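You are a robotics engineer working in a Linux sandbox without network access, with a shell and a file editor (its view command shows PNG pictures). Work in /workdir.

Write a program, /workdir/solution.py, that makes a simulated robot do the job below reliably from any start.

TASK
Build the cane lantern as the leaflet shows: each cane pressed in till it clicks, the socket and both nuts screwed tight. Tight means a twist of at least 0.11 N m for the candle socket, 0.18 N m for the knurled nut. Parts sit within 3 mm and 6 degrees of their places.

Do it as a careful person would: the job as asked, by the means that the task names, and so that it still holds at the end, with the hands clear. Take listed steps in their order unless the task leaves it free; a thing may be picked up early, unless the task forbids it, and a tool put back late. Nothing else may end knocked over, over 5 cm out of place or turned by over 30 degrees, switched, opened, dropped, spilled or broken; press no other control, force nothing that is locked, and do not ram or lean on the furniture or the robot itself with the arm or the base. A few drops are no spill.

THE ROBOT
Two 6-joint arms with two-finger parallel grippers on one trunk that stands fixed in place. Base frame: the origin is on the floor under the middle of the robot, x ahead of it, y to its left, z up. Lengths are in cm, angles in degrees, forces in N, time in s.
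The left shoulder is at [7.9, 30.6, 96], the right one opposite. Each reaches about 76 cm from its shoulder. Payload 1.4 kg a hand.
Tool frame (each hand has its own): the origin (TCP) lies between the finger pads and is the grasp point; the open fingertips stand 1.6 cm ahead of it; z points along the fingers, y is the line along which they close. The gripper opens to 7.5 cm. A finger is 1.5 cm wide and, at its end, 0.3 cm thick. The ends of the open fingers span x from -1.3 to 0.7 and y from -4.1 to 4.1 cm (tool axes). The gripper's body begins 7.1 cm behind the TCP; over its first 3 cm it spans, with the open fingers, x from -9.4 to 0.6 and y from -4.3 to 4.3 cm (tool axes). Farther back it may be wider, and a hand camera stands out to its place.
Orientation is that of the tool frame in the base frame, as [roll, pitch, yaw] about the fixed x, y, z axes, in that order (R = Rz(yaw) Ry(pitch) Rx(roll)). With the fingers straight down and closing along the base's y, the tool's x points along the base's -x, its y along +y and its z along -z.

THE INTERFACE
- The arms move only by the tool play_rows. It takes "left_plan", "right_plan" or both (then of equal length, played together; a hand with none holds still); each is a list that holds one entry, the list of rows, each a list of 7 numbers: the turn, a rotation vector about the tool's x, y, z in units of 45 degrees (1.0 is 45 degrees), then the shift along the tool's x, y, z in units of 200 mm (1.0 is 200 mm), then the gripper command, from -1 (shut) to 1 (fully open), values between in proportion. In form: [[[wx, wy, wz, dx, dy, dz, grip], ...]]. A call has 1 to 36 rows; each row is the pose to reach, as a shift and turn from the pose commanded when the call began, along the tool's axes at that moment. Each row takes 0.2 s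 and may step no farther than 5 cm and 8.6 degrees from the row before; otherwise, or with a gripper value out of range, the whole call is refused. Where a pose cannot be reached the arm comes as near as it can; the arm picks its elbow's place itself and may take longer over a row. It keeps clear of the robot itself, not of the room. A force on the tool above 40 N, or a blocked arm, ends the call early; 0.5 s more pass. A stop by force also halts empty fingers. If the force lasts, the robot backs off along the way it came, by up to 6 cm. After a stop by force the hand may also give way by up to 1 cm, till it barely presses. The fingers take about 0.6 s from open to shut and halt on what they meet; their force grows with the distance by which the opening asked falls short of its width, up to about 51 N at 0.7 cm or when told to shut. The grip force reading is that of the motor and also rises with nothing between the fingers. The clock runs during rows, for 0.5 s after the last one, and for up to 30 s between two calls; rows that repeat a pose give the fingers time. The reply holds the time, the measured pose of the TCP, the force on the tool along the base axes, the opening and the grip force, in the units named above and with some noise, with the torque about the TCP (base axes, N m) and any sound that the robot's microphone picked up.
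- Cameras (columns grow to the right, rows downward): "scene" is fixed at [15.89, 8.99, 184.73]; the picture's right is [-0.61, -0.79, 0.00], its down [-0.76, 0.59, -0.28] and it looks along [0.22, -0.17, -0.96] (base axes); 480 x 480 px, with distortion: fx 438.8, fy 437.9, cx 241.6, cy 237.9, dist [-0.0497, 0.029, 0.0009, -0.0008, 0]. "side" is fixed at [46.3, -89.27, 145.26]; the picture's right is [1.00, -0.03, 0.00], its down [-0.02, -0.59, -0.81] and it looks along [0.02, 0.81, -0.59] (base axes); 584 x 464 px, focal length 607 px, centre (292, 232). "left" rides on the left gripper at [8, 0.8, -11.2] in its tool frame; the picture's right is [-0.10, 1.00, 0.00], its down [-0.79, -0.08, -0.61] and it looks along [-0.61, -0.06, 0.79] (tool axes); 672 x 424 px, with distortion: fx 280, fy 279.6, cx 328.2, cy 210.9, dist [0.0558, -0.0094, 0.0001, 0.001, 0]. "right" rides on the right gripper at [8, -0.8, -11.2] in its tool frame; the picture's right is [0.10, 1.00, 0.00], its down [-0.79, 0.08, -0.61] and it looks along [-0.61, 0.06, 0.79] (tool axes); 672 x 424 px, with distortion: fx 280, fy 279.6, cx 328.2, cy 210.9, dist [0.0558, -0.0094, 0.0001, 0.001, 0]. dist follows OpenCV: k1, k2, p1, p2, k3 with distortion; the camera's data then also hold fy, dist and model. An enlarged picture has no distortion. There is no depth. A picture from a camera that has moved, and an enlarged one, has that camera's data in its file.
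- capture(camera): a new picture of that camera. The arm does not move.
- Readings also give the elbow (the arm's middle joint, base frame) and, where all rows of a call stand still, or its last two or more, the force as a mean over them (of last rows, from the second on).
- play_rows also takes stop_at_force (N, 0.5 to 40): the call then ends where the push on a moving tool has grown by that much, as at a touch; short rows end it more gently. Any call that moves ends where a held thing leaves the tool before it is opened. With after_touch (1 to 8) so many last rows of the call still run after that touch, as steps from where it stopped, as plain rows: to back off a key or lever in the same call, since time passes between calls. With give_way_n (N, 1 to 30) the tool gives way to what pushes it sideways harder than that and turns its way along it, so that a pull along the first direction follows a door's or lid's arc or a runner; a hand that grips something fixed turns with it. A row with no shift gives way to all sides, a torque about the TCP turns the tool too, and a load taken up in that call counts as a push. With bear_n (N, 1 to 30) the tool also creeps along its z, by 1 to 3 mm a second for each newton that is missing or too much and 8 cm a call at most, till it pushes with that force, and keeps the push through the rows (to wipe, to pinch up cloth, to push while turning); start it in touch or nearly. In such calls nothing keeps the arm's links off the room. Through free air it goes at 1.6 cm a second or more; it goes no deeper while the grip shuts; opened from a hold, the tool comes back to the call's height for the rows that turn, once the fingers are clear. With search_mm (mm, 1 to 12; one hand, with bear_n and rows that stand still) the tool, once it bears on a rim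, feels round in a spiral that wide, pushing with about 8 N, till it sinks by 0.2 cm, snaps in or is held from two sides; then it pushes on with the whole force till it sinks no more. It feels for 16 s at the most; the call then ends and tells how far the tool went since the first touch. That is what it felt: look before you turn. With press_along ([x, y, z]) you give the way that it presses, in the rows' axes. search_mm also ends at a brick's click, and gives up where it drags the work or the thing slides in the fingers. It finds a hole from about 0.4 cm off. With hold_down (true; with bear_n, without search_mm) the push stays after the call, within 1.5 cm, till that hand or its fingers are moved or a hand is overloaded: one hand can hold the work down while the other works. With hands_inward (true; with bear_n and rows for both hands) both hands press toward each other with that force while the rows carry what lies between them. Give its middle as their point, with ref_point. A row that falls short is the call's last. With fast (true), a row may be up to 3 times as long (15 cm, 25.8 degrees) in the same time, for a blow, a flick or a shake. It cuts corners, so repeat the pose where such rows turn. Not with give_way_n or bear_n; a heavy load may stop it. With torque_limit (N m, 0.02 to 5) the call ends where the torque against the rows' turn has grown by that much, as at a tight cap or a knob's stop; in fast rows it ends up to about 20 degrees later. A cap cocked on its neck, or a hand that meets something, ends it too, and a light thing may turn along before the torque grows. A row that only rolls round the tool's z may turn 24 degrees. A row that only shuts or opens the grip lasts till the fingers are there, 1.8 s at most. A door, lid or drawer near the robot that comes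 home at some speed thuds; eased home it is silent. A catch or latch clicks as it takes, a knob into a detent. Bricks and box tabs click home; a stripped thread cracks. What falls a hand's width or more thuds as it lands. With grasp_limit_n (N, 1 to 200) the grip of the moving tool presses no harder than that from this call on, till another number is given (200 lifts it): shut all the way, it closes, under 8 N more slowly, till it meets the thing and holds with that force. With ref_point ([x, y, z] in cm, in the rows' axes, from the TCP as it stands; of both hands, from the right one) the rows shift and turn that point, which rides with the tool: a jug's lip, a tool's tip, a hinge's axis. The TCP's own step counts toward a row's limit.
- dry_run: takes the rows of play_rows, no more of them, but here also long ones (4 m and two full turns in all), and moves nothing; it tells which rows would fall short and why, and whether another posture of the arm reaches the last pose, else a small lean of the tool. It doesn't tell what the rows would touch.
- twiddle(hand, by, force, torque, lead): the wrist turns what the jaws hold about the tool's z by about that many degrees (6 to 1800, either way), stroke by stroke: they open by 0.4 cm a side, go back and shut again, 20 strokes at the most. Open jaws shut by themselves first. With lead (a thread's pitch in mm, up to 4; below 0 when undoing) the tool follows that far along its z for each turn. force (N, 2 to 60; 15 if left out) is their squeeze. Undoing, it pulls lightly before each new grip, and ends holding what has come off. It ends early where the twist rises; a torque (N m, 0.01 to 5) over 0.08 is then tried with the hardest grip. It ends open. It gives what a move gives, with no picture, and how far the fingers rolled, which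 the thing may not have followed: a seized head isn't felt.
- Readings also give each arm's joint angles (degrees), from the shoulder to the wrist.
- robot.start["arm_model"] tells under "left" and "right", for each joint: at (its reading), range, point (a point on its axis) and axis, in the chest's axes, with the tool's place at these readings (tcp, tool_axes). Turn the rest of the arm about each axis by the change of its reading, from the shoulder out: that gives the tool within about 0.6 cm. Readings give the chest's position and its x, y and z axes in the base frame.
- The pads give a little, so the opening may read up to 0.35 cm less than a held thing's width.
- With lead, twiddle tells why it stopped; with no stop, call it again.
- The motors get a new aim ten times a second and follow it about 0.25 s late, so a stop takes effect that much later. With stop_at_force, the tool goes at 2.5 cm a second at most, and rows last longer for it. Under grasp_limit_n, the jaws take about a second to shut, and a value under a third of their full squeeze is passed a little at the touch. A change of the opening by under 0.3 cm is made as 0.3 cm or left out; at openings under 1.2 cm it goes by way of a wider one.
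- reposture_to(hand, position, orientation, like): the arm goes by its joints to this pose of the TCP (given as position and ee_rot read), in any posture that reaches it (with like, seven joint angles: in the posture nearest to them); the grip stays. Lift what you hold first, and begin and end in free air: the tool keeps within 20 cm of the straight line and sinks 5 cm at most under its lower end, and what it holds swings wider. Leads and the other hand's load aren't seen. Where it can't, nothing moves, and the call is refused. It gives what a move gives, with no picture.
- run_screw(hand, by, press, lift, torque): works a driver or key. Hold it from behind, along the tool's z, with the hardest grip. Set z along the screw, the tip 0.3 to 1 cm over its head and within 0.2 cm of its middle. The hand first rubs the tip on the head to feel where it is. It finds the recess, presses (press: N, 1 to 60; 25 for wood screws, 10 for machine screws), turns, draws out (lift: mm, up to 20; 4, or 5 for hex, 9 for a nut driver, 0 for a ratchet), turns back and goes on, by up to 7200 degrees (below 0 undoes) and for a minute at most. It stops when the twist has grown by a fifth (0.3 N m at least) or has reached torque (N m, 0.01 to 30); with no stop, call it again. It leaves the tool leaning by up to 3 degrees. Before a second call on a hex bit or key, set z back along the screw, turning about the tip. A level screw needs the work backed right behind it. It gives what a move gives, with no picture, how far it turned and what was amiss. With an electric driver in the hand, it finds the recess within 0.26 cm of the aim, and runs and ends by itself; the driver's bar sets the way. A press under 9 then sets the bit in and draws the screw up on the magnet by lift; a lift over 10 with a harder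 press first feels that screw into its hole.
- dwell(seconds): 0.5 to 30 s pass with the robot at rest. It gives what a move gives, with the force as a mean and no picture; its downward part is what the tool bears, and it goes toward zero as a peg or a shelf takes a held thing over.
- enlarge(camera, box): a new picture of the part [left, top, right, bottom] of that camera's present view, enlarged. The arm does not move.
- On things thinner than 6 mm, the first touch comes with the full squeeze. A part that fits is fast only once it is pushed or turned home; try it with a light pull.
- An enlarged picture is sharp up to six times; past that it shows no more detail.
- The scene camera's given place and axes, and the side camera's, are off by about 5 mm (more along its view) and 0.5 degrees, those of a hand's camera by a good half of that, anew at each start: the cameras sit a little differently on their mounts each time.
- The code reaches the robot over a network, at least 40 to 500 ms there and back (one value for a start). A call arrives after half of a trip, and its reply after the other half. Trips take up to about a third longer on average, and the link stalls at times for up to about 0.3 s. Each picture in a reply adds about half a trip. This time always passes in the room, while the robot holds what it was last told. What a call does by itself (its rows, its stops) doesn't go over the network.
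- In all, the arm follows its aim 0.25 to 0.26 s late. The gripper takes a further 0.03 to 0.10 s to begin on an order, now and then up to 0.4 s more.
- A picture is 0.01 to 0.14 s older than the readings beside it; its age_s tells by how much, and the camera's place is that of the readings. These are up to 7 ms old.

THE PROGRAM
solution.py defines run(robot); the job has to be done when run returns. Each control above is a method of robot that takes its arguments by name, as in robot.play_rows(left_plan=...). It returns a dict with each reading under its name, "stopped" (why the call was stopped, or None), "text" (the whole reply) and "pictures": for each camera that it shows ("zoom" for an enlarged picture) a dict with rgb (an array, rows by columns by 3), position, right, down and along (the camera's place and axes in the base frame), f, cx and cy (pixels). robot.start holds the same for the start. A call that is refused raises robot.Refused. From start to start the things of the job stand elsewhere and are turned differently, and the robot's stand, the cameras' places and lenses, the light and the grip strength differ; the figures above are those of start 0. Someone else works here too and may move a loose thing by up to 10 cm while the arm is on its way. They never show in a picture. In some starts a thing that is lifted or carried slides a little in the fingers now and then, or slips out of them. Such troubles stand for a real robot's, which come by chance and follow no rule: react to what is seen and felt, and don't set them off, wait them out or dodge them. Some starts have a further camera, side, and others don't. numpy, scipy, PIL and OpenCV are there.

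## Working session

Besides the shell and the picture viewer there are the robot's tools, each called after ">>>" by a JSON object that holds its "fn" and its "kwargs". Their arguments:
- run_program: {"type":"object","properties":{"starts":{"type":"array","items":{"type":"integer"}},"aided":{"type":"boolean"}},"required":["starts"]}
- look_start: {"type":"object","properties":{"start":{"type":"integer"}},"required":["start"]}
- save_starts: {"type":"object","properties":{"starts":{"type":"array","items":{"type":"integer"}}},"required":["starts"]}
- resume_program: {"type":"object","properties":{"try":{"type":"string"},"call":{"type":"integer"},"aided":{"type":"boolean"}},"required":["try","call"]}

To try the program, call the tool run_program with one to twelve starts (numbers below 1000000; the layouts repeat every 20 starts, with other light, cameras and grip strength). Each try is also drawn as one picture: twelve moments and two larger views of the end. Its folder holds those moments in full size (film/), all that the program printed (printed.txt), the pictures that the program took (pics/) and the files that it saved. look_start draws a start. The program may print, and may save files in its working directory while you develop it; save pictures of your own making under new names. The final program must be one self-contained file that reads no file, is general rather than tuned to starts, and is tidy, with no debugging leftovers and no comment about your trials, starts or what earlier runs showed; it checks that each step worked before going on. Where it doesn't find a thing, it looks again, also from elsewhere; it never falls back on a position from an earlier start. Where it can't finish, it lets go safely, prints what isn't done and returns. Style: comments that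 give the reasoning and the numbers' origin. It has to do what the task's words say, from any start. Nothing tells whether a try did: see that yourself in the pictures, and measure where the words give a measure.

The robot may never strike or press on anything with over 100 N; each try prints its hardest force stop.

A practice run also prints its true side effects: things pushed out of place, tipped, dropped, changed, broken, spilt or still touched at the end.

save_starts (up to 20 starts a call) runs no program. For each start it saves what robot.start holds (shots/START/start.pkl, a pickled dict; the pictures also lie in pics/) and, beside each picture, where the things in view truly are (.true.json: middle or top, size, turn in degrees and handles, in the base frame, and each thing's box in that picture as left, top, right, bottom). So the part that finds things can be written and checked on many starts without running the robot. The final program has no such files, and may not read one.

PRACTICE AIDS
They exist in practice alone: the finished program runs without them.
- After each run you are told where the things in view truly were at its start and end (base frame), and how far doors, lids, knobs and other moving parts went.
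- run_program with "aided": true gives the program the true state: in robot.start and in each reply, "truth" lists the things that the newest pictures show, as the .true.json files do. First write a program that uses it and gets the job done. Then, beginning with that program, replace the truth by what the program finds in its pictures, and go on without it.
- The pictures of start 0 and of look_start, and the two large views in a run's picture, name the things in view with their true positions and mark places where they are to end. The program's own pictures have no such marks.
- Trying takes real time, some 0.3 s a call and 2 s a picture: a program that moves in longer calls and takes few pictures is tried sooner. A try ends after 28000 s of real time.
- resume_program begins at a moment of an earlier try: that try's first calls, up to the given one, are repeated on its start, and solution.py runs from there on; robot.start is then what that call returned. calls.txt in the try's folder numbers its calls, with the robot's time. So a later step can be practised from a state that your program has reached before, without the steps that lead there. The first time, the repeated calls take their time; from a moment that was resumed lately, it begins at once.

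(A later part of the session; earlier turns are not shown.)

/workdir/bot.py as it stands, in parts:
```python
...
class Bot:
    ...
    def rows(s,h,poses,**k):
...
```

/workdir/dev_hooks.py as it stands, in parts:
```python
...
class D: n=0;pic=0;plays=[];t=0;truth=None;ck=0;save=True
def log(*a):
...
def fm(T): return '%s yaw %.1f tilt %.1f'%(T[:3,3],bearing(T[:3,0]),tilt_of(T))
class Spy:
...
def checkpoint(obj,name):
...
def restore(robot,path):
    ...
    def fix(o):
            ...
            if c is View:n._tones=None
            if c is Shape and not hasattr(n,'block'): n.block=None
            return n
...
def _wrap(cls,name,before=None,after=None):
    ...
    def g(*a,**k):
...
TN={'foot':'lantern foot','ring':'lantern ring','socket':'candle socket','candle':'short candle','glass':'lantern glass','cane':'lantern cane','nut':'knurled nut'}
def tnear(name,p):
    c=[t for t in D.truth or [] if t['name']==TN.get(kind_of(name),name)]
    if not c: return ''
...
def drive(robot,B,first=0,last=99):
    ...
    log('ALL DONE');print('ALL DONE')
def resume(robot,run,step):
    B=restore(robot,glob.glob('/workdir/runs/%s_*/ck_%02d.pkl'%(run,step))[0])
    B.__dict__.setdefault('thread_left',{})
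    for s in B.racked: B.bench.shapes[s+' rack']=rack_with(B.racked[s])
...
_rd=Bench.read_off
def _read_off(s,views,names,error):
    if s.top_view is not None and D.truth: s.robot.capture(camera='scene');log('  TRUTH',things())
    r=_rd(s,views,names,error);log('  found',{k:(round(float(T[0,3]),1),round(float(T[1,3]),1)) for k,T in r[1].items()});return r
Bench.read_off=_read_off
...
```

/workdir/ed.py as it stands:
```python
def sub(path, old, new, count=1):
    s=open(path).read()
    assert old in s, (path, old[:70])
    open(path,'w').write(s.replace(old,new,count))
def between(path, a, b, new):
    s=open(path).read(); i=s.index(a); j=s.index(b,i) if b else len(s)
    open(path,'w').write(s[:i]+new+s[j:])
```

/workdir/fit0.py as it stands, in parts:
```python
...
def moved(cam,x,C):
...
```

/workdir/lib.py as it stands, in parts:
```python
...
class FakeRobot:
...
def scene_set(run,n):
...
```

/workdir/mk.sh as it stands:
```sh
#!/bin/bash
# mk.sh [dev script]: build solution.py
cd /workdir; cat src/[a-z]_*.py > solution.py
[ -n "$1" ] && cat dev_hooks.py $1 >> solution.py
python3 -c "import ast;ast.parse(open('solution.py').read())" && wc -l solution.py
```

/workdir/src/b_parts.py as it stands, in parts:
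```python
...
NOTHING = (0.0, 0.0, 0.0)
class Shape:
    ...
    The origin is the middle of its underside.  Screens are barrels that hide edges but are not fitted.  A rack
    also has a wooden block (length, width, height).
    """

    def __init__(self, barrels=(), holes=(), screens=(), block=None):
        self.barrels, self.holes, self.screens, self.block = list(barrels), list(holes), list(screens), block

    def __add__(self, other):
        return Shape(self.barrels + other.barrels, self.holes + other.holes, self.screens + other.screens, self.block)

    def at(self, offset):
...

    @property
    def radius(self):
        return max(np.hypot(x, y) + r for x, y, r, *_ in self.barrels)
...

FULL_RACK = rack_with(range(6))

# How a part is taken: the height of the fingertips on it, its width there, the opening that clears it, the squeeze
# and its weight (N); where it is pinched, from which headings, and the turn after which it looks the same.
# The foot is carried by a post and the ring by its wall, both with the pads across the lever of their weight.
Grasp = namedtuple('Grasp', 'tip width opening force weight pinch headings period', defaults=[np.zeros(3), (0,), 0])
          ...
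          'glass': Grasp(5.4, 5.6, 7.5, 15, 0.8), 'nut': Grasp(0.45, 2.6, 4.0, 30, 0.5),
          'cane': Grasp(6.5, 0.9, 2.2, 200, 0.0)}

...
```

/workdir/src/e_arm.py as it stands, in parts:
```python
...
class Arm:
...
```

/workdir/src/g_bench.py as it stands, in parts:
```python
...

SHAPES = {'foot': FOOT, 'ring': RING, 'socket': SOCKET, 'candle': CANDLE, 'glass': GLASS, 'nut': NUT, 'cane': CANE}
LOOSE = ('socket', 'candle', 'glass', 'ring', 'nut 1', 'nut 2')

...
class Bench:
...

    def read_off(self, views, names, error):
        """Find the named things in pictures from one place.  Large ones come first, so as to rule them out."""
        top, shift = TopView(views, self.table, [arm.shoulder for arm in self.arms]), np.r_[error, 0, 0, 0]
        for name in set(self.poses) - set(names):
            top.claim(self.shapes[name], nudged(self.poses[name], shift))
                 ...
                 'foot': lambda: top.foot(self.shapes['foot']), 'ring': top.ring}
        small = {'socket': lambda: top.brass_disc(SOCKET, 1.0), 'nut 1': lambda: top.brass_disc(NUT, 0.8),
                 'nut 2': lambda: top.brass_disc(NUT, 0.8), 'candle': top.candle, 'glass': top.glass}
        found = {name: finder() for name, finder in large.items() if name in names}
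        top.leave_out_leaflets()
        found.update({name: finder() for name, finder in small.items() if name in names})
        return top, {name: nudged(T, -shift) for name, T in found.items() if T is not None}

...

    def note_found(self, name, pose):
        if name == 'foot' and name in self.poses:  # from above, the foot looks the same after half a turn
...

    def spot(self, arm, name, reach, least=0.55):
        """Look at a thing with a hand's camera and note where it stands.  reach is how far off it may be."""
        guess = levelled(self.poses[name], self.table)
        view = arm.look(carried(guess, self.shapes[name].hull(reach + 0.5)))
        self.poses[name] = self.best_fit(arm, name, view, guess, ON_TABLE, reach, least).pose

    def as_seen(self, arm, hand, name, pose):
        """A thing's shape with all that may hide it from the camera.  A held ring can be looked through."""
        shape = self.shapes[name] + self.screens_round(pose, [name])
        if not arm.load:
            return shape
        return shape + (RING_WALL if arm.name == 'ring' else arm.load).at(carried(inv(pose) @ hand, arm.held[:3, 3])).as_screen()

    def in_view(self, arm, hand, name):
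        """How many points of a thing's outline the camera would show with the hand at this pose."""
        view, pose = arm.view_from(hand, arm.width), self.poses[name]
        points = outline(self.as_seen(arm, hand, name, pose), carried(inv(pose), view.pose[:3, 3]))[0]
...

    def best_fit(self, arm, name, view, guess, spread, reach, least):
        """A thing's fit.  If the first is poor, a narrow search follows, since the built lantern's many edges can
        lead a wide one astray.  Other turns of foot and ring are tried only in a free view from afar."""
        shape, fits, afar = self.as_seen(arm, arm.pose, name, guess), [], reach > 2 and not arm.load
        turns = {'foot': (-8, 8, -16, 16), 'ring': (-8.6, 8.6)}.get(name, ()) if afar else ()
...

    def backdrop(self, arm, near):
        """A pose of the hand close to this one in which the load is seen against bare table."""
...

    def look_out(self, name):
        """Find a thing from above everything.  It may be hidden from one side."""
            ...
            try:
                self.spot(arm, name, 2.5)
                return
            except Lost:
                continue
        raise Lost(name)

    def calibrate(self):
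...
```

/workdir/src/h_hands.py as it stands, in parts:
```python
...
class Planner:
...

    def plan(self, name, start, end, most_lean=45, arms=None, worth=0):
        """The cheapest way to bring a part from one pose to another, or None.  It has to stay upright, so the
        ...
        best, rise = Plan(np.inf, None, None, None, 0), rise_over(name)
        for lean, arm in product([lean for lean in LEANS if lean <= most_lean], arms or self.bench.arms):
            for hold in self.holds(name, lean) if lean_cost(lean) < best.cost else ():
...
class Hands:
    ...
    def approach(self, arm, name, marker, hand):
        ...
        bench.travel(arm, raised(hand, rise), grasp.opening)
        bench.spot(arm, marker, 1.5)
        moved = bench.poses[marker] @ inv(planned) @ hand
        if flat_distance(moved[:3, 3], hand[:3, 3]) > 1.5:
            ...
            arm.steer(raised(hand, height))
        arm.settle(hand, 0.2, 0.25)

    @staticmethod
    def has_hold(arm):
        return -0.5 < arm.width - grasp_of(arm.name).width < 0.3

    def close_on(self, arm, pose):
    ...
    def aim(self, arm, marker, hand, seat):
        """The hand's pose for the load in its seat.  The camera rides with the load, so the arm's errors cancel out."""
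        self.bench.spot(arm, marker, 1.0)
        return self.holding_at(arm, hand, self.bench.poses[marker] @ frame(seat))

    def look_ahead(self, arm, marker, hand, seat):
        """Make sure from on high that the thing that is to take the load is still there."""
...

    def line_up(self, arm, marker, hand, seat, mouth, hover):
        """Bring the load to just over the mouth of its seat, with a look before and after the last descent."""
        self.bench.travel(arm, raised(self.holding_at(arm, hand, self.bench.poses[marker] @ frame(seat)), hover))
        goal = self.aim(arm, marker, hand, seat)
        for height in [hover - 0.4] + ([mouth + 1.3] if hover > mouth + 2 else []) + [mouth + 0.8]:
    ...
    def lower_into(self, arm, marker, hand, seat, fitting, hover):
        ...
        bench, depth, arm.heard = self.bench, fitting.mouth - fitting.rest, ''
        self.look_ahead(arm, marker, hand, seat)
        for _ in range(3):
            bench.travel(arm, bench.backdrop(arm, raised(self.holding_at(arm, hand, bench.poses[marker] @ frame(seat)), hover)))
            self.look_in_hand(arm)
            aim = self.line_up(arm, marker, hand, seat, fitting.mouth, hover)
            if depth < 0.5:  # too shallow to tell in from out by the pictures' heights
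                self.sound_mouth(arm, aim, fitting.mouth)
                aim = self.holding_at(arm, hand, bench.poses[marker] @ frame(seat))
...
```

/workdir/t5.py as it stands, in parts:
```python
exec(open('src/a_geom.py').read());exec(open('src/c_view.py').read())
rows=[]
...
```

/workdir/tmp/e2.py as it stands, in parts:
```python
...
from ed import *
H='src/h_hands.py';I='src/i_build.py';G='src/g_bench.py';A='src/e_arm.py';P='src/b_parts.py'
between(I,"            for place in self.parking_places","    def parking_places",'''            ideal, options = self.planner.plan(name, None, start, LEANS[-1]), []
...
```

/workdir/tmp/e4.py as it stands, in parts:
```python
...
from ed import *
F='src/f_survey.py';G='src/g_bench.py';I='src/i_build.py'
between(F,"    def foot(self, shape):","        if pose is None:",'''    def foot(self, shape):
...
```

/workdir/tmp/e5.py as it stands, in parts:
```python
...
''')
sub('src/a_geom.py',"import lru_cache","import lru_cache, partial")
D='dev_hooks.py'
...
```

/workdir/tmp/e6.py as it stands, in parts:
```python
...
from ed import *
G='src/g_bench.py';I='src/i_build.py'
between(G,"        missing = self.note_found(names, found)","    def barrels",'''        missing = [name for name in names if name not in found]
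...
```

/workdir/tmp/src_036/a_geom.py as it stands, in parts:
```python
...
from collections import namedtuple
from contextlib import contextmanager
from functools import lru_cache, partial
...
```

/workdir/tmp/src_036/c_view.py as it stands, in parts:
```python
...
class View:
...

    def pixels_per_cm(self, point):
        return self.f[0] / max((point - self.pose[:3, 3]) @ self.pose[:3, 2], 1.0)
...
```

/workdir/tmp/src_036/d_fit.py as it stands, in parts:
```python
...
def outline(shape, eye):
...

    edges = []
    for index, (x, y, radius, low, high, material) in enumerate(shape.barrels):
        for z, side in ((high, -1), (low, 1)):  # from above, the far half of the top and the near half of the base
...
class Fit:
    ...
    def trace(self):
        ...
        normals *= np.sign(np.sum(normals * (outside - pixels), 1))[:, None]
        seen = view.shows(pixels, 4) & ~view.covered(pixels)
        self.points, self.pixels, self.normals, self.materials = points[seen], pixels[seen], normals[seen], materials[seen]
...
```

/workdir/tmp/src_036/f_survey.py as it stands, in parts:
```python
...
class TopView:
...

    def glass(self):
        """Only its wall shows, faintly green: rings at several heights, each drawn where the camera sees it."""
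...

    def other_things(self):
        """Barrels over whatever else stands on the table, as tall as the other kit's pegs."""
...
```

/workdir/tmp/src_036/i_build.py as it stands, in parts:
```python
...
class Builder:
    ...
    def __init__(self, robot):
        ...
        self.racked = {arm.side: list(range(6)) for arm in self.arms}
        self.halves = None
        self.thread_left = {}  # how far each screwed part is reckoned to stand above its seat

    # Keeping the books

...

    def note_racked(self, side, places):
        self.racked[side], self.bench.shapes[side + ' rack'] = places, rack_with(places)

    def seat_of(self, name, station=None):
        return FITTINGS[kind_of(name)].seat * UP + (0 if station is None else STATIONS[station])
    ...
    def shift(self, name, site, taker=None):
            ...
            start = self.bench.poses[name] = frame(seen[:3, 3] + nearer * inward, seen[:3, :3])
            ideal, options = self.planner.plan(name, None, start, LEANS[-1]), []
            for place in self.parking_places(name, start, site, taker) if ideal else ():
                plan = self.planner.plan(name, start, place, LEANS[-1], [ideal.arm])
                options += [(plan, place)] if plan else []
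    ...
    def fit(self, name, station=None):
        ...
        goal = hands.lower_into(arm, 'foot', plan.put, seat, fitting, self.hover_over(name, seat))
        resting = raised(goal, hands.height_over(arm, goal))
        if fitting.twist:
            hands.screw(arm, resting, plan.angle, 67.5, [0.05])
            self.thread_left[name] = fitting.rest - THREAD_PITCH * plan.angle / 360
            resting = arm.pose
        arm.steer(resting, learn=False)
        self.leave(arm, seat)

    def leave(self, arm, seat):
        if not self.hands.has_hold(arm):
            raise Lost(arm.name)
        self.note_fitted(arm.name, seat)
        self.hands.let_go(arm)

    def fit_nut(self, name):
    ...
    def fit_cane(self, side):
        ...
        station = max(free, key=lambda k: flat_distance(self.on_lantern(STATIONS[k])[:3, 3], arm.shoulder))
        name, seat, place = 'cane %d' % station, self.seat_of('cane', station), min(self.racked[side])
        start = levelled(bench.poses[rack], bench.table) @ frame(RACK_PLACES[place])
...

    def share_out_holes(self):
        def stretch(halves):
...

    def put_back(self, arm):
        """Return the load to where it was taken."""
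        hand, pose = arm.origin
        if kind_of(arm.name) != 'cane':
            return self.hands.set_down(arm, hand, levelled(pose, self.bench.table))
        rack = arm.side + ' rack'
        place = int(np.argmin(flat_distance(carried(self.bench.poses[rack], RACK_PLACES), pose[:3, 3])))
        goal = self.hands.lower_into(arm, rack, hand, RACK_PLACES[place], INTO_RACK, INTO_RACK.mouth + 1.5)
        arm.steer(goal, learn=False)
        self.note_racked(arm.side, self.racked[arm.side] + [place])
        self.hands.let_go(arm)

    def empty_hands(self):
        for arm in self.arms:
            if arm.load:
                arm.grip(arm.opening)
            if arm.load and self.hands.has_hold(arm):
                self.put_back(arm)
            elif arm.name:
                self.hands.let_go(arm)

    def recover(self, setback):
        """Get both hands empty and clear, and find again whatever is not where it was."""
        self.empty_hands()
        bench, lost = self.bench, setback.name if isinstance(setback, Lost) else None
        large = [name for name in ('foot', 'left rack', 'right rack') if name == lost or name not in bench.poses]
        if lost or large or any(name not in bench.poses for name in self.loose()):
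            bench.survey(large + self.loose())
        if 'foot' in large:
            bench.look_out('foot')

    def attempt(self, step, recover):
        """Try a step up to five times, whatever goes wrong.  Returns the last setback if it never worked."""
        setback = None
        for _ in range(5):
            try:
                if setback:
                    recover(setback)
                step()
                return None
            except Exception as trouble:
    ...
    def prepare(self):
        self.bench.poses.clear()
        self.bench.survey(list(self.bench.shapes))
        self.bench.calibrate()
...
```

View /workdir/tmp/a.png

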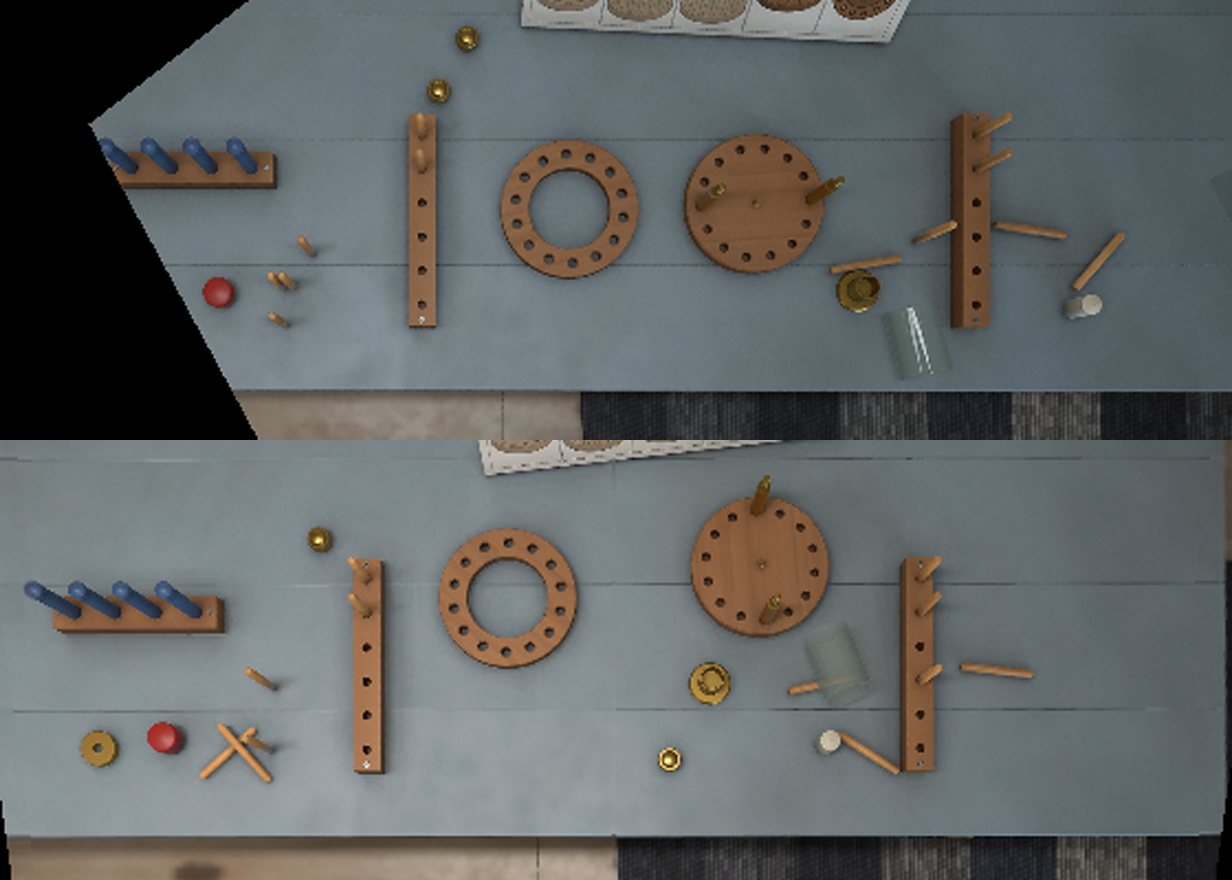

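```bash
cd /workdir; cat > /tmp/e1.py <<'E'
import sys; sys.path.insert(0,'/workdir')
from ed import *
# ---- shapes
sub('src/b_parts.py','''    also has a wooden block (length, width, height).
    """

    def __init__(self, barrels=(), holes=(), screens=(), block=None):
        self.barrels, self.holes, self.screens, self.block = list(barrels), list(holes), list(screens), block

    def __add__(self, other):
        return Shape(self.barrels + other.barrels, self.holes + other.holes, self.screens + other.screens, self.block)
''','''    also has a wooden block (length, width, height).  A fallen part has its upright shape and that one's pose (laid).
    """

    def __init__(self, barrels=(), holes=(), screens=(), block=None, laid=None):
        self.barrels, self.holes, self.screens = list(barrels), list(holes), list(screens)
        self.block, self.laid = block, laid

    def __add__(self, other):
        return Shape(self.barrels + other.barrels, self.holes + other.holes, self.screens + other.screens, self.block, self.laid)
''')
sub('src/b_parts.py','''    @property
    def radius(self):''','''    def fallen(self):
        """This barrel on its side, with its foot toward +x.  For the room that it takes, it is a row of upright ones."""
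        _, _, radius, low, high, material = self.barrels[0]
        half = (low + high) / 2
        row = [(x, 0, radius, 0, 2 * radius, material) for x in np.linspace(radius / 2 - half, half - radius / 2, 9)]
        return Shape(row, laid=(self, frame([half, 0, radius], rot([0, -90, 0]))))

    @property
    def radius(self):''')
sub('src/b_parts.py','''FULL_RACK = rack_with(range(6))
''','''FULL_RACK = rack_with(range(6))
FALLEN = 'fallen-'
SHAPES = {'foot': FOOT, 'ring': RING, 'socket': SOCKET, 'candle': CANDLE, 'glass': GLASS, 'nut': NUT, 'cane': CANE,
          FALLEN + 'cane': CANE.fallen(), FALLEN + 'glass': GLASS.fallen()}
''')
sub('src/b_parts.py',"""          'cane': Grasp(6.5, 0.9, 2.2, 200, 0.0)}""","""          'cane': Grasp(6.5, 0.9, 2.2, 200, 0.0),
          FALLEN + 'cane': Grasp(0.0, 0.9, 2.6, 200, 0.0, np.array([-2.2, 0, 0]), (0,), 180),
          FALLEN + 'glass': Grasp(1.9, 5.6, 7.5, 15, 0.8, np.array([-1.2, 0, 0]), (0,), 180)}""")
sub('src/g_bench.py',"SHAPES = {'foot': FOOT, 'ring': RING, 'socket': SOCKET, 'candle': CANDLE, 'glass': GLASS, 'nut': NUT, 'cane': CANE}\n","")
sub('src/d_fit.py','''    edges = []
    for index''','''    if shape.laid:
        part, pose = shape.laid
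        points, along, out, materials = outline(part, carried(inv(pose), eye))
        return carried(pose, points), along @ pose[:3, :3].T, out @ pose[:3, :3].T, materials
    edges = []
    for index''')
# ---- finders
between('src/f_survey.py',"    def glass(self):","    def other_things",'''    def up_along(self, image, heights):
        """At each cell, the mean of the image where the camera sees these heights above it."""
        return np.mean([sampled(image, self.cells(self.grid + (z - self.LEVEL) * UP)) for z in heights], 0)

    def tint(self):
        """The faint green of glass, and the cells in which it can be told."""
        usable = self.drab() & self.unclaimed
        return usable * self.green.clip(-0.01, 0.03), usable

    def glass(self):
        """Only its wall shows: rings at several heights."""
        tint, usable = self.tint()
        wall, share = (self.up_along(self.band(image, GLASS.radius - 0.5, GLASS.radius), np.linspace(0.5, 7.1, 7))
                       for image in (tint, usable))
        return self.best(wall / np.maximum(share, 0.6) - self.band(tint, 6, 9), 0.011, GLASS)

    def stray_wood(self):
        return (self.timber & ~self.brass & self.unclaimed).astype(np.float32)

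    def cane(self):
        wood = self.stray_wood()
        return self.best(self.up_along(wood, np.linspace(0.7, 7.5, 9)) - self.band(wood, 1, 2), 0.3, CANE)

    def fallen(self, image, least, shape):
        """A bar of a fallen part's size, at any turn."""
        def bar(yaw, margin):
            (c, s, _), (length, width) = toward(yaw), (shape.laid[0].height / 2 + margin, shape.height / 2 + margin)
            return self.mean_over(image, lambda x, y: (np.abs(c * x + s * y) < length) & (np.abs(c * y - s * x) < width))

        yaws = np.arange(0, 180, 7.5)
        scores = np.array([bar(yaw, 0) - bar(yaw, 1.5) / 2 for yaw in yaws])
        pose = self.best(scores.max(0), least, Shape(), shape.height / 2)
        if pose is None:
            return None
        column, row = np.int32(np.round(self.cells(pose[:3, 3] + shape.height / 2 * UP)))
        return pose @ upright(0, yaws[np.argmax(scores[:, row, column])])

''')
sub('src/g_bench.py','''                 'nut 2': lambda: top.brass_disc(NUT, 0.8), 'candle': top.candle, 'glass': top.glass}
        found = {name: finder() for name, finder in large.items() if name in names}
        top.leave_out_leaflets()
        found.update({name: finder() for name, finder in small.items() if name in names})
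''','''                 'candle': top.candle, 'glass': top.glass, 'cane': top.cane,
                 FALLEN + 'glass': lambda: top.fallen(top.tint()[0], 0.006, SHAPES[FALLEN + 'glass']),
                 FALLEN + 'cane': lambda: top.fallen(top.stray_wood(), 0.35, SHAPES[FALLEN + 'cane'])}
        found = {name: finder() for name, finder in large.items() if name in names}
        top.leave_out_leaflets()
        found.update({name: finder() for kind, finder in small.items() for name in names if kind_of(name) == kind})
''')
sub('src/g_bench.py',"""'nut 1': lambda: top.brass_disc(NUT, 0.8),
""","""'nut': lambda: top.brass_disc(NUT, 0.8),
""")
sub('src/g_bench.py','''    def note_found(self''','''    def seek(self, name):
        """Find a part that may have fallen over.  Returns the name under which it is noted, or None."""
        for arm in self.arms:
            self.park(arm)
        views, guesses, seen = self.scene_views(), (name, FALLEN + name), []
        for guess in guesses:
            self.poses.pop(guess, None)
            self.shapes[guess] = SHAPES[kind_of(guess)]
        for guess in guesses:
            self.poses.update(self.read_off(views, [guess], self.scene_error)[1])
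            if guess in self.poses:
                with suppress(Lost):
                    seen.append((self.look_out(guess), guess, self.poses[guess]))
                del self.poses[guess]
        if not seen:
            return None
        _, guess, self.poses[guess] = max(seen, key=lambda sighting: sighting[0])
        return guess

    def note_found(self''')
sub('src/a_geom.py',"from contextlib import contextmanager","from contextlib import contextmanager, suppress")
between('src/g_bench.py',"    def spot(self","    def as_seen",'''    def spot(self, arm, name, reach, least=0.55):
        """Look at a thing, which may be reach cm off, and note where it stands.  Returns the fit's support."""
        guess = levelled(self.poses[name], self.table)
        view = arm.look(carried(guess, self.shapes[name].hull(reach + 0.5)))
        fit = self.best_fit(arm, name, view, guess, ON_TABLE, reach, least)
        self.poses[name] = fit.pose
        return fit.support

    def glance(self, arm, name, reach):
        """Spot a thing that was seen a moment ago, unless too little of it shows from here."""
        view, pose = arm.view_from(arm.pose, arm.width), self.poses[name]
        points = outline(self.as_seen(arm, name, pose), carried(inv(pose), view.pose[:3, 3]))[0]
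        if view.clear(carried(pose, points)).sum() > 4 * self.shapes[name].radius + 12:
            self.spot(arm, name, reach)

''')
between('src/g_bench.py',"    def as_seen","    def best_fit",'''    def as_seen(self, arm, name, pose):
        """A thing's shape with all that may hide it from the camera.  A held ring can be looked through."""
        shape = self.shapes[name] + self.screens_round(pose, [name])
        if not arm.load:
            return shape
        return shape + (RING_WALL if arm.name == 'ring' else arm.load).at(carried(inv(pose) @ arm.pose, arm.held[:3, 3])).as_screen()

''')
sub('src/g_bench.py',"self.as_seen(arm, arm.pose, name, guess)","self.as_seen(arm, name, guess)")
sub('src/c_view.py','''    def pixels_per_cm''','''    def clear(self, points):
        """Which points lie in the picture and not behind a finger."""
        pixels = self.project(points)
        return self.shows(pixels, 4) & ~self.covered(pixels)

    def pixels_per_cm''')
sub('src/d_fit.py',"seen = view.shows(pixels, 4) & ~view.covered(pixels)","seen = view.clear(carried(pose, points))")
between('src/g_bench.py',"    def backdrop(self","    def look_out",'''    def stand_off(self, arm, near, marker):
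        """A pose of the hand on its way to this one, with the load low over the table and seen against it, and
        with the marker in view but far enough off to be safe if it has been moved."""
        barrels, bulk, rim = self.barrels(near=near[:3, 3]), arm.bulk(), carried(arm.held, arm.load.hull(0.4, 5))
        wanted = carried(self.poses[marker], self.shapes[marker].hull(0)[::3])
        lowest, centre = carried(near, bulk)[:, 2].min() - self.table, (near @ arm.held)[:3, 3]
        shifts = np.array([[x, y, room - lowest] for x, y, room in product(range(-24, 25, 3), range(-24, 25, 3), (3, 7, 12))])
        costs = (flat_distance(shifts, 0) + flat_distance(near[:3, 3] + shifts, arm.pose[:3, 3]) / 2 + 2 * (shifts[:, 2] + lowest)) / 80
        costs += (arm.load.radius + 5 - flat_distance((centre + shifts)[:, None], wanted).min(1)).clip(0) / 10
        best = (np.inf, near)
        for cost, shift in sorted(zip(costs, shifts), key=lambda option: option[0]):
            if cost > best[0]:
                break
            pose = frame(near[:3, 3] + shift, near[:3, :3])
            eye, below = carried(pose, arm.seat[:3, 3]), np.r_[(centre + shift)[:2], self.table]
            behind = beyond(eye, carried(pose, rim), self.table)
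            for points in (behind, below + 5 * toward(np.arange(0, 360, 30))):
                cost += 1 - self.top_view.bare(points + self.scene_error).mean()
            if cost < best[0] and clearance(carried(pose, bulk), barrels) > 2.4:
                cost += hidden(eye, behind, barrels) + hidden(eye, wanted, arm.load.at(centre + shift).barrels) / 2
                cost += (1 - arm.view_from(pose, arm.width).clear(wanted).mean()) / 2
                if cost < best[0] and arm.slack(pose) > 3:
                    best = (cost, pose)
        return best[1]

''')
sub('src/g_bench.py','''            try:
                self.spot(arm, name, 2.5)
                return
            except Lost:
                continue
''','''            with suppress(Lost):
                return self.spot(arm, name, 2.5)
''')
# ---- hands
sub('src/h_hands.py',"        bench.spot(arm, marker, 1.5)\n","        bench.glance(arm, marker, 1.5)\n")
sub('src/h_hands.py','''        arm.settle(hand, 0.2, 0.25)

''','''        arm.settle(hand, 0.2, 0.25)
        if grasp.tip == 0:  # so low a part is only caught with the fingertips on the table
            self.feel_down(arm, hand, 0, -1.2)
            arm.steer(arm.pose, learn=False)

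''')
sub('src/h_hands.py',"        self.bench.spot(arm, marker, 1.0)\n","        self.bench.glance(arm, marker, 1.0)\n")
between('src/h_hands.py',"    def look_ahead","    def line_up",'''    def come_over(self, arm, marker, above):
        """Carry the load to a pose over its seat.  A cane goes in between its neighbours if it can, not over them."""
        bench = self.bench
        outside = nudged(above, np.r_[3.9 * toward(bearing((above @ arm.held - bench.poses[marker])[:3, 3])) + UP, 0, 0, 0])
        way = np.vstack([carried(T, arm.bulk()) for T in arm.line(outside, above, 4)])
        if kind_of(arm.name) == 'cane' and arm.slack(outside) > 3 and clearance(way, bench.barrels(near=above[:3, 3])) > 1:
            bench.travel(arm, outside)
            arm.move(above, speed=5)
        else:
            bench.travel(arm, above)

''')
sub('src/h_hands.py',"        self.bench.travel(arm, raised(self.holding_at(arm, hand, self.bench.poses[marker] @ frame(seat)), hover))\n        goal","        self.come_over(arm, marker, raised(self.holding_at(arm, hand, self.bench.poses[marker] @ frame(seat)), hover))\n        goal")
sub('src/h_hands.py','''        self.look_ahead(arm, marker, hand, seat)
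        for _ in range(3):
            bench.travel(arm, bench.backdrop(arm, raised(self.holding_at(arm, hand, bench.poses[marker] @ frame(seat)), hover)))
            self.look_in_hand(arm)
''','''        for _ in range(3):
            above = raised(self.holding_at(arm, hand, bench.poses[marker] @ frame(seat)), hover)
            bench.travel(arm, bench.stand_off(arm, above, marker))
            self.look_in_hand(arm)
            bench.glance(arm, marker, 2.5)
''')
sub('src/h_hands.py','''    def plan(self, name, start, end, most_lean=45, arms=None, worth=0):''','''    def plan(self, name, start, end, leans=LEANS[:6], arms=None, worth=0):''')
sub('src/h_hands.py',"product([lean for lean in LEANS if lean <= most_lean], arms or self.bench.arms)","product(leans, arms or self.bench.arms)")
sub('src/i_build.py',"LEANS[-1]), []","LEANS), []")
sub('src/i_build.py',"LEANS[-1], [ideal.arm]","LEANS, [ideal.arm]")
# ---- builder
sub('src/i_build.py','''        self.halves = None
''','''        self.halves = None
        self.astray = set()  # parts that may have fallen over
        self.misses = 0  # how often the fingers have closed on nothing for the present cane
''')
sub('src/i_build.py','''    def note_racked(self, side, places):
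        self.racked[side], self.bench.shapes[side + ' rack'] = places, rack_with(places)

''','')
sub('src/i_build.py','''        resting = raised(goal, hands.height_over(arm, goal))
        if fitting.twist:
            hands.screw(arm, resting, plan.angle, 67.5, [0.05])
            self.thread_left[name] = fitting.rest - THREAD_PITCH * plan.angle / 360
            resting = arm.pose
        arm.steer(resting, learn=False)
        self.leave(arm, seat)

    def leave(self, arm, seat):
        if not self.hands.has_hold(arm):
            raise Lost(arm.name)
        self.note_fitted(arm.name, seat)
        self.hands.let_go(arm)
''','''        resting = raised(goal, hands.height_over(arm, goal))
        self.note_placed(arm, seat)
        if fitting.twist:
            self.thread_left[name] = fitting.rest - THREAD_PITCH * plan.angle / 360
            hands.screw(arm, resting, plan.angle, 67.5, [0.05])
            resting = arm.pose
        arm.steer(resting, learn=False)
        hands.let_go(arm)

    def note_placed(self, arm, seat):
        if not self.hands.has_hold(arm):
            raise Lost(arm.name)
        self.note_fitted(arm.name, seat)
''')
between('src/i_build.py',"        name, seat, place = 'cane %d' % station","    def share_out_holes",'''        name, seat, rest = 'cane %d' % station, self.seat_of('cane', station), self.racked[side][1:]
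        if name in bench.poses:
            plan = self.fetch(name, seat)
        elif self.misses % 2:  # a dropped cane that is neither on the table nor back in its rack may be in its hole
            plan = self.draw(arm, name, 'foot', seat, seat)
        else:
            plan = self.draw(arm, name, rack, RACK_PLACES[self.racked[side][0]], seat)
        bench.shapes[rack] = rack_with(rest)
        goal = hands.lower_into(plan.arm, 'foot', plan.put, seat, FITTINGS['cane'], self.hover_over(name, seat))
        if not hands.snap_in(plan.arm, goal):
            raise Setback('a cane did not click')
        self.note_placed(plan.arm, seat)
        self.racked[side], self.misses = rest, 0
        hands.let_go(plan.arm)

    def draw(self, arm, name, marker, place, seat):
        """Pull a cane out of a hole, in a hold that suits its seat."""
        bench = self.bench
        plan = self.planner.plan(name, levelled(bench.poses[marker], bench.table) @ frame(place), self.on_lantern(seat), arms=[arm])
        if not plan:
            raise Setback('a cane is out of reach')
        self.hands.approach(arm, name, marker, plan.take)
        self.hands.close_on(arm, bench.poses[marker] @ frame(place))
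        self.hands.lift(arm, CANE, RACK_TOP + 1)
        return plan

''')
between('src/i_build.py',"    def put_back","    def attempt",'''    def put_back(self, arm):
        """Return the load to where it was taken."""
        (hand, pose), rack, places = arm.origin, arm.side + ' rack', RACK_PLACES[self.racked[arm.side][:1]]
        if np.any(flat_distance(carried(self.bench.poses[rack], places), pose[:3, 3]) < 1):
            arm.steer(self.hands.lower_into(arm, rack, hand, places[0], INTO_RACK, INTO_RACK.mouth + 1.5), learn=False)
            self.hands.let_go(arm)
        else:
            self.hands.set_down(arm, hand, levelled(pose, self.bench.table))

    def empty_hands(self):
        for arm in self.arms:
            if arm.load and arm.name not in self.fitted:
                arm.grip(arm.opening)
                if self.hands.has_hold(arm):
                    self.put_back(arm)
                else:
                    self.note_astray(arm.name)
            if arm.name:
                self.hands.let_go(arm)

    def note_astray(self, name):
        if FALLEN + kind_of(name) in SHAPES:
            self.astray.add(name)

    def stand_up(self, name):
        """Take a fallen part with the fingers leaning forward by 45 degrees, and lean them back as far."""
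        bench, planner, fallen = self.bench, self.planner, FALLEN + name
        if not planner.plan(fallen, None, levelled(bench.poses[fallen], bench.table), [45]):
            self.lay_out(fallen)
        start = levelled(bench.poses[fallen], bench.table)
        plan = planner.plan(fallen, None, start, [45])
        if not plan:
            raise Setback('the %s cannot be picked up' % fallen)
        arm, (shape, laid) = plan.arm, bench.shapes[fallen].laid
        hold = inv(laid) @ planner.holds(fallen, 45)[0]
        for place in self.parking_places(name, start, bench.poses['foot'], arm):
            cost, hand, _ = planner.best_way(arm, name, place, hold, rise_over(name))
            if cost < 4:
                self.take(fallen, plan._replace(take=plan.put))
                arm.move(*arm.way_up(arm.pose, 5), speed=6)
                arm.held = max((arm.held @ upright(0, yaw) @ laid for yaw in (0, 180)), key=lambda T: T[2, 3])
                arm.name, arm.load, arm.origin = name, shape, (hand, place)
                return self.hands.set_down(arm, hand, place)
        raise Setback('there is no place to stand the %s' % name)

    def lay_out(self, fallen):
        """Move a fallen part to where a leaning hand can get at it."""
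        bench, planner = self.bench, self.planner
        start = levelled(bench.poses[fallen], bench.table)
        places = planner.free_places(bench.shapes[fallen].radius, [fallen], 3)
        for place in places[np.argsort(flat_distance(places, start[:3, 3]))][::8]:
            for end in (upright(place, bearing(place - arm.shoulder)) for arm in self.arms):
                after = planner.plan(fallen, None, end, [45])
                plan = after and after.cost < lean_cost(45) + 1.5 and planner.plan(fallen, start, end)
                if plan:
                    self.take(fallen, plan)
                    self.hands.set_down(plan.arm, plan.put, end)
                    return bench.look_out(fallen)

    def recover(self, setback):
        """Get both hands empty and clear, and find again whatever is not where it was."""
        bench, lost = self.bench, setback.name if isinstance(setback, Lost) else 'nothing'
        self.empty_hands()
        self.note_astray(lost)
        self.misses += kind_of(lost) == 'cane' and lost not in bench.poses
        for side, places in self.racked.items():
            bench.shapes[side + ' rack'] = rack_with(places)
        for name in list(self.astray):
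            if bench.seek(name) == FALLEN + name:
                self.stand_up(name)
            self.astray.remove(name)
        large = [name for name in LARGE if name == lost or name not in bench.poses]
        if large or (lost in LOOSE and lost != 'glass') or any(name not in bench.poses for name in self.loose()):
            bench.survey(large + self.loose())
        if self.fitted or 'foot' in large:
            bench.look_out('foot')

''')
sub('src/i_build.py',"self.bench.survey(list(self.bench.shapes))","self.bench.survey(LARGE + LOOSE)")
sub('src/g_bench.py',"LOOSE = (","LARGE = ('foot', 'left rack', 'right rack')\nLOOSE = (")
sub('src/i_build.py','''"""Try a step up to five times''','''"""Try a step up to seven times''')
sub('src/i_build.py',"for _ in range(5):\n            try:","for _ in range(7):\n            try:")
E
python3 /tmp/e1.py; bash mk.sh x11.py; cat > t44.py <<'E'
from lib import *
st=pickle.load(open('shots/0/start.pkl','rb'))
for run in('037_start60','037_start62','037_start66'):
    n=max(int(f[-13:-10]) for f in glob.glob('runs/%s/pics/*_scene.png'%run))
    V=scene_set(run,n);B=Builder(FakeRobot(st));b=B.bench
    top,found=b.read_off(V,list(LARGE)+['ring','socket','nut 1','nut 2','candle'],np.zeros(3));b.poses.update(found)
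    for s in('left','right'): b.shapes[s+' rack']=rack_with([2,4,5])
    print(run)
    def best(self,score,least,shape,height=1.2,_b=TopView.best):
        print('      max %.3f'%np.where(self.unclaimed & self.likely, cv2.GaussianBlur(score, (0, 0), 1), -np.inf).max(),end=' ');return _b(self,score,least,shape,height)
    for kind,cnt in(('fallen-cane',4),('cane',6),('fallen-glass',1),('glass',1)):
        keep=dict(b.poses)
        for k in range(cnt):
            nm=kind+(' %d'%k if 'cane' in kind else '');b.shapes[nm]=SHAPES[kind]
            o=TopView.best;TopView.best=best;t=time.time();f=b.read_off(V,[nm],np.zeros(3))[1];TopView.best=o
            print(nm,[(T[:2,3],round(bearing(T[:3,0]))) for T in f.values()],'%.1fs'%(time.time()-t));b.poses.update(f)
            if not f: break
        b.poses=keep
E
python3 t44.py
```

```text
2176 solution.py
037_start60
      max 0.723 fallen-cane 0 [(array([ 45.39, -55.53]), 135)] 0.6s
      max 0.615 fallen-cane 1 [(array([ 45.14, -29.09]), 98)] 0.6s
      max 0.592 fallen-cane 2 [(array([ 48.66, -49.23]), 82)] 0.6s
      max 0.360 fallen-cane 3 [(array([41.87, 45.44]), 82)] 0.6s
      max 0.761 cane 0 [(array([38.25, 38.  ]), 0)] 0.2s
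      max 0.732 cane 1 [(array([46.5 , 34.75]), 0)] 0.2s
      max 0.706 cane 2 [(array([42.5 , 37.25]), 0)] 0.2s
      max 0.620 cane 3 [(array([ 44.5 , -28.25]), 0)] 0.2s
      max 0.570 cane 4 [(array([40.75, 43.75]), 0)] 0.2s
      max 0.617 cane 5 [(array([42.25, 43.5 ]), 0)] 0.2s
      max 0.019 fallen-glass [(array([ 35.84, -33.7 ]), 15)] 0.6s
      max 0.022 glass [(array([ 36.5, -33.5]), 0)] 0.2s
037_start62
      max 0.538 fallen-cane 0 [(array([44.43, 48.82]), 60)] 0.6s
      max 0.412 fallen-cane 1 [(array([41.91, 58.37]), 82)] 0.6s
      max 0.310 fallen-cane 2 [] 0.6s
      max 0.771 cane 0 [(array([ 40. , -17.5]), 0)] 0.2s
      max 0.761 cane 1 [(array([43.5 , 47.25]), 0)] 0.2s
      max 0.723 cane 2 [(array([ 42.75, -11.5 ]), 0)] 0.2s
      max 0.664 cane 3 [(array([39.25, 46.  ]), 0)] 0.2s
      max 0.577 cane 4 [(array([41.  , 55.25]), 0)] 0.2s
      max 0.564 cane 5 [(array([39.75, 55.75]), 0)] 0.2s
      max 0.016 fallen-glass [(array([ 79.24, -24.87]), 172)] 0.6s
      max 0.024 glass [(array([ 78.75, -25.  ]), 0)] 0.2s
037_start66
      max 0.720 fallen-cane 0 [(array([39.37, 44.3 ]), 135)] 0.6s
      max 0.710 fallen-cane 1 [(array([ 48.93, -43.54]), 82)] 0.6s
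      max 0.634 fallen-cane 2 [(array([ 39.12, -29.45]), 60)] 0.6s
      max 0.502 fallen-cane 3 [(array([39.37, 42.29]), 45)] 0.6s
      max 0.699 cane 0 [(array([47.25, 39.5 ]), 0)] 0.2s
      max 0.668 cane 1 [(array([40.  , 39.75]), 0)] 0.2s
      max 0.597 cane 2 [(array([38.75, 41.25]), 0)] 0.2s
      max 0.569 cane 3 [(array([40.25, 49.5 ]), 0)] 0.2s
      max 0.521 cane 4 [(array([ 46. , -20.5]), 0)] 0.2s
      max 0.493 cane 5 [(array([41.75, 49.5 ]), 0)] 0.2s
      max 0.020 fallen-glass [(array([ 49.11, -24.89]), 23)] 0.6s
      max 0.025 glass [(array([ 48.5, -24.5]), 0)] 0.2s
```

```bash
cd /workdir; cat > /tmp/e1.py <<'E'
import sys; sys.path.insert(0,'/workdir')
from ed import *
sub('src/g_bench.py','''    def read_off(self, views, names, error):
        """Find the named things in pictures from one place.  Large ones come first, so as to rule them out."""
        top, shift = TopView(views, self.table, [arm.shoulder for arm in self.arms]), np.r_[error, 0, 0, 0]
''','''    def read_off(self, views, names, error, others=()):
        """Find the named things in pictures from one place.  Large ones come first, so as to rule them out."""
        top, shift = TopView(views, self.table, [arm.shoulder for arm in self.arms]), np.r_[error, 0, 0, 0]
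        top.claim(Shape(screens=[(x, y, radius, 0, top.LEVEL, NOTHING) for x, y, radius, *_ in others]), upright(self.table * UP))
''')
sub('src/g_bench.py',"self.read_off(views, [guess], self.scene_error)[1])","self.read_off(views, [guess], self.scene_error, self.others)[1])")
sub('src/g_bench.py',"seen.append((self.look_out(guess), guess","seen.append((self.look_out(guess, 0.65), guess")
sub('src/g_bench.py',"def look_out(self, name):","def look_out(self, name, least=0.55):")
sub('src/g_bench.py',"return self.spot(arm, name, 2.5)","return self.spot(arm, name, 2.5, least)")
sub('dev_hooks.py',"def _read_off(s,views,names,error):","def _read_off(s,views,names,error,others=()):")
sub('dev_hooks.py',"r=_rd(s,views,names,error);","r=_rd(s,views,names,error,others);")
sub('dev_hooks.py',"if c is Shape and not hasattr(n,'block'): n.block=None","if c is Shape: n.__dict__.setdefault('block',None);n.__dict__.setdefault('laid',None)")
sub('dev_hooks.py',"""def resume(robot,run,step):
    B=restore(robot,glob.glob('/workdir/runs/%s_*/ck_%02d.pkl'%(run,step))[0])
    B.__dict__.setdefault('thread_left',{})""","""def resume(robot,run,step):
    B=restore(robot,glob.glob('/workdir/runs/%s*/ck_%02d.pkl'%(run,step))[0])
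    B.__dict__.setdefault('astray',set());B.__dict__.setdefault('misses',0)""")
sub('dev_hooks.py',"c=[t for t in D.truth or [] if t['name']==TN.get(kind_of(name),name)]","c=[t for t in D.truth or [] if t['name']==TN.get(kind_of(name).replace(FALLEN,''),name)]")
open('dev_hooks.py','a').write('''
_wrap(Bench,'seek',after=lambda r,s,name:(name,'->',r))
_wrap(Bench,'stand_off',after=lambda r,s,arm,near,m:('shift',(r-near)[:3,3],'low %.1f'%(carried(r,arm.bulk())[:,2].min()-s.table)))
_wrap(Builder,'stand_up',before=lambda s,n:(n,),after=lambda r,s,n:(n,fm(s.bench.poses[n])))
_wrap(Builder,'lay_out',before=lambda s,n:(n,))
_mv=Arm.move
def _move(s,*g,**k):
    if s.load is not None and len(g)>1: log('   carry',s.name,'top %.1f'%(max(carried(T,s.bulk())[:,2].min() for T in g)-74),'to',g[-1][:2,3])
    return _mv(s,*g,**k)
Arm.move=_move
''')
E
python3 /tmp/e1.py; cat > x15.py <<'E'
class F: plan=None;n=0
_rr=Arm.run_rows
def _run_rows(s,rows):
    if F.plan and s.load is not None and kind_of(s.name)==F.plan[0]:
        F.n+=1
        if F.n==F.plan[1]:
            k=max(1,int(len(rows)*F.plan[2]));F.plan=None;w=min(7.5,s.width+1.2)
            part=rows[:k+4];s.play(part,[0]*k+[w]*(len(part)-k));s.play([s.command]*3,[w]*3);s.opening=0 if kind_of(s.name)!='cane' or s.pose[2,3]>0 else w
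            log('INJECTED drop',s.name,(s.pose@s.held)[:3,3],s.reply.get('heard'))
            s.play(s.line(s.command,raised(s.command,4),8),[w]*len(s.line(s.command,raised(s.command,4),8)));s.grip(0)
            raise Setback('a move was cut short')
    return _rr(s,rows)
Arm.run_rows=_run_rows
@dev_run
def run(robot):
    B=Builder(robot);steps=B.steps();drive(robot,B,0,1)
    def glass():
        B.bench.look_out('glass');s=levelled(B.bench.poses['glass'],B.bench.table)
        if F.plan:
            arm=B.bench.nearest_arm(s[:3,3]);pl=B.planner.free_places(4,['glass'],6);pl=pl[(flat_distance(pl,s[:3,3])>14)&(pl[:,0]>42)]
            e=frame(pl[np.argmin(np.abs(flat_distance(pl,arm.shoulder)-40)+flat_distance(pl,s[:3,3])/3)],s[:3,:3]);plan=B.planner.plan('glass',s,e,LEANS)
            B.take('glass',plan);B.hands.set_down(plan.arm,plan.put,e)
    F.plan,F.n=('glass',2,0.55),0;log('=== GLASS',B.attempt(glass,B.recover));checkpoint(B,'05')
    for i,pl in enumerate([('cane',2,0.45),('cane',1,0.05),('cane',2,0.6),('cane',7,0.5),('cane',2,0.35),None,('cane',2,0.5),('cane',2,0.65)]):
        F.plan,F.n=pl,0;log('=== CANE',i,pl);r=B.attempt(steps[6+i][1],B.recover)
        if r: log('GAVE UP',r);break
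        checkpoint(B,'%02d'%(6+i))
    B.withdraw()
E
bash mk.sh x15.py
```

```text
2212 solution.py
```

>>> {"fn": "run_program", "kwargs": {"starts": [61,74], "aided": true}}

```text
start 61: the program ran to its end; ended at 878 s after 493 calls; force stops 0; side effects: none; picture: runs/038_start61/film.png
truly, at the start (base frame, cm): lantern foot middle [51.3, -3.6, 79.0], turned -24.0 degrees; short candle middle [57.0, -22.1, 75.9], turned 54.0 degrees; lantern glass middle [67.4, -5.3, 77.8], turned 1.0 degrees; lantern ring middle [45.5, 20.4, 74.7], turned -178.0 degrees; candle socket middle [34.7, -16.7, 75.5], turned -163.0 degrees; lantern cane middle [39.5, 33.0, 78.7], turned -90.0 degrees; lantern cane middle [43.3, 33.0, 78.7], turned -90.0 degrees; lantern cane middle [47.1, 33.0, 78.7], turned -90.0 degrees; lantern cane middle [50.9, 33.0, 78.7], turned -90.0 degrees; lantern cane middle [54.7, 33.0, 78.7], turned -90.0 degrees; lantern cane middle [58.5, 33.0, 78.7], turned -90.0 degrees; lantern cane middle [39.5, -29.0, 78.7], turned -90.0 degrees; lantern cane middle [43.3, -29.0, 78.7], turned -90.0 degrees; lantern cane middle [47.1, -29.0, 78.7], turned -90.0 degrees; lantern cane middle [50.9, -29.0, 78.7], turned -90.0 degrees; lantern cane middle [54.7, -29.0, 78.7], turned -90.0 degrees
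truly, at the end (base frame, cm): lantern foot middle [39.5, -1.5, 79.0], turned 44.0 degrees; short candle middle [57.0, -22.1, 75.9], turned 54.0 degrees; lantern glass middle [46.5, -17.7, 77.8], turned -17.0 degrees; lantern ring middle [45.5, 20.4, 74.7], turned -178.0 degrees; candle socket middle [34.7, -16.7, 75.5], turned -163.0 degrees; lantern cane middle [39.5, 33.0, 78.7], turned -90.0 degrees; lantern cane middle [43.3, 33.0, 78.7], turned -90.0 degrees; lantern cane middle [47.1, 33.0, 78.7], turned -90.0 degrees; lantern cane middle [50.9, 33.0, 78.7], turned -90.0 degrees; lantern cane middle [54.7, 33.0, 78.7], turned -90.0 degrees; lantern cane middle [58.5, 33.0, 78.7], turned -90.0 degrees; lantern cane middle [45.4, 0.4, 78.7], turned -55.0 degrees; lantern cane middle [45.6, -2.3, 78.7], turned 165.0 degrees; lantern cane middle [46.3, -17.7, 77.8], turned 87.0 degrees; lantern cane middle [50.9, -29.0, 78.7], turned -90.0 degrees; lantern cane middle [54.7, -29.0, 78.7], turned -90.0 degrees
ALL DONE

start 74: the program ran to its end; ended at 868 s after 487 calls; force stops 0; side effects: none; picture: runs/038_start74/film.png
truly, at the start (base frame, cm): lantern foot middle [53.4, -9.3, 79.0], turned 103.0 degrees; short candle middle [48.7, -26.8, 75.9], turned -82.0 degrees; lantern glass middle [73.1, -5.5, 77.8], turned -49.0 degrees; lantern ring middle [50.4, 10.2, 74.7], turned -85.0 degrees; candle socket middle [45.9, -49.7, 75.5], turned 99.0 degrees; lantern cane middle [44.5, 23.0, 78.7], turned -90.0 degrees; lantern cane middle [48.3, 23.0, 78.7], turned -90.0 degrees; lantern cane middle [52.1, 23.0, 78.7], turned -90.0 degrees; lantern cane middle [55.9, 23.0, 78.7], turned -90.0 degrees; lantern cane middle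 [59.7, 23.0, 78.7], turned -90.0 degrees; lantern cane middle [63.5, 23.0, 78.7], turned -90.0 degrees; lantern cane middle [44.5, -39.0, 78.7], turned -90.0 degrees; lantern cane middle [48.3, -39.0, 78.7], turned -90.0 degrees; lantern cane middle [52.1, -39.0, 78.7], turned -90.0 degrees; lantern cane middle [55.9, -39.0, 78.7], turned -90.0 degrees; lantern cane middle [59.7, -39.0, 78.7], turned -90.0 degrees
truly, at the end (base frame, cm): lantern foot middle [44.2, -10.1, 79.0], turned 44.0 degrees; short candle middle [48.6, -26.7, 75.9], turned -83.0 degrees; lantern glass middle [69.4, -16.6, 77.8], turned -46.0 degrees; lantern ring middle [50.4, 10.2, 74.7], turned -85.0 degrees; candle socket middle [45.9, -49.7, 75.5], turned 99.0 degrees; lantern cane middle [44.5, 23.0, 78.7], turned -90.0 degrees; lantern cane middle [48.3, 23.0, 78.7], turned -90.0 degrees; lantern cane middle [52.1, 23.0, 78.7], turned -90.0 degrees; lantern cane middle [55.9, 23.0, 78.7], turned -90.0 degrees; lantern cane middle [59.7, 23.0, 78.7], turned -90.0 degrees; lantern cane middle [63.5, 23.0, 78.7], turned -90.0 degrees; lantern cane middle [41.1, -30.0, 78.1], turned -112.0 degrees; lantern cane middle [48.3, -39.0, 78.7], turned -90.0 degrees; lantern cane middle [52.1, -39.0, 78.7], turned -90.0 degrees; lantern cane middle [55.9, -39.0, 78.7], turned -90.0 degrees; lantern cane middle [59.7, -39.0, 78.7], turned -90.0 degrees
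ALL DONE
```

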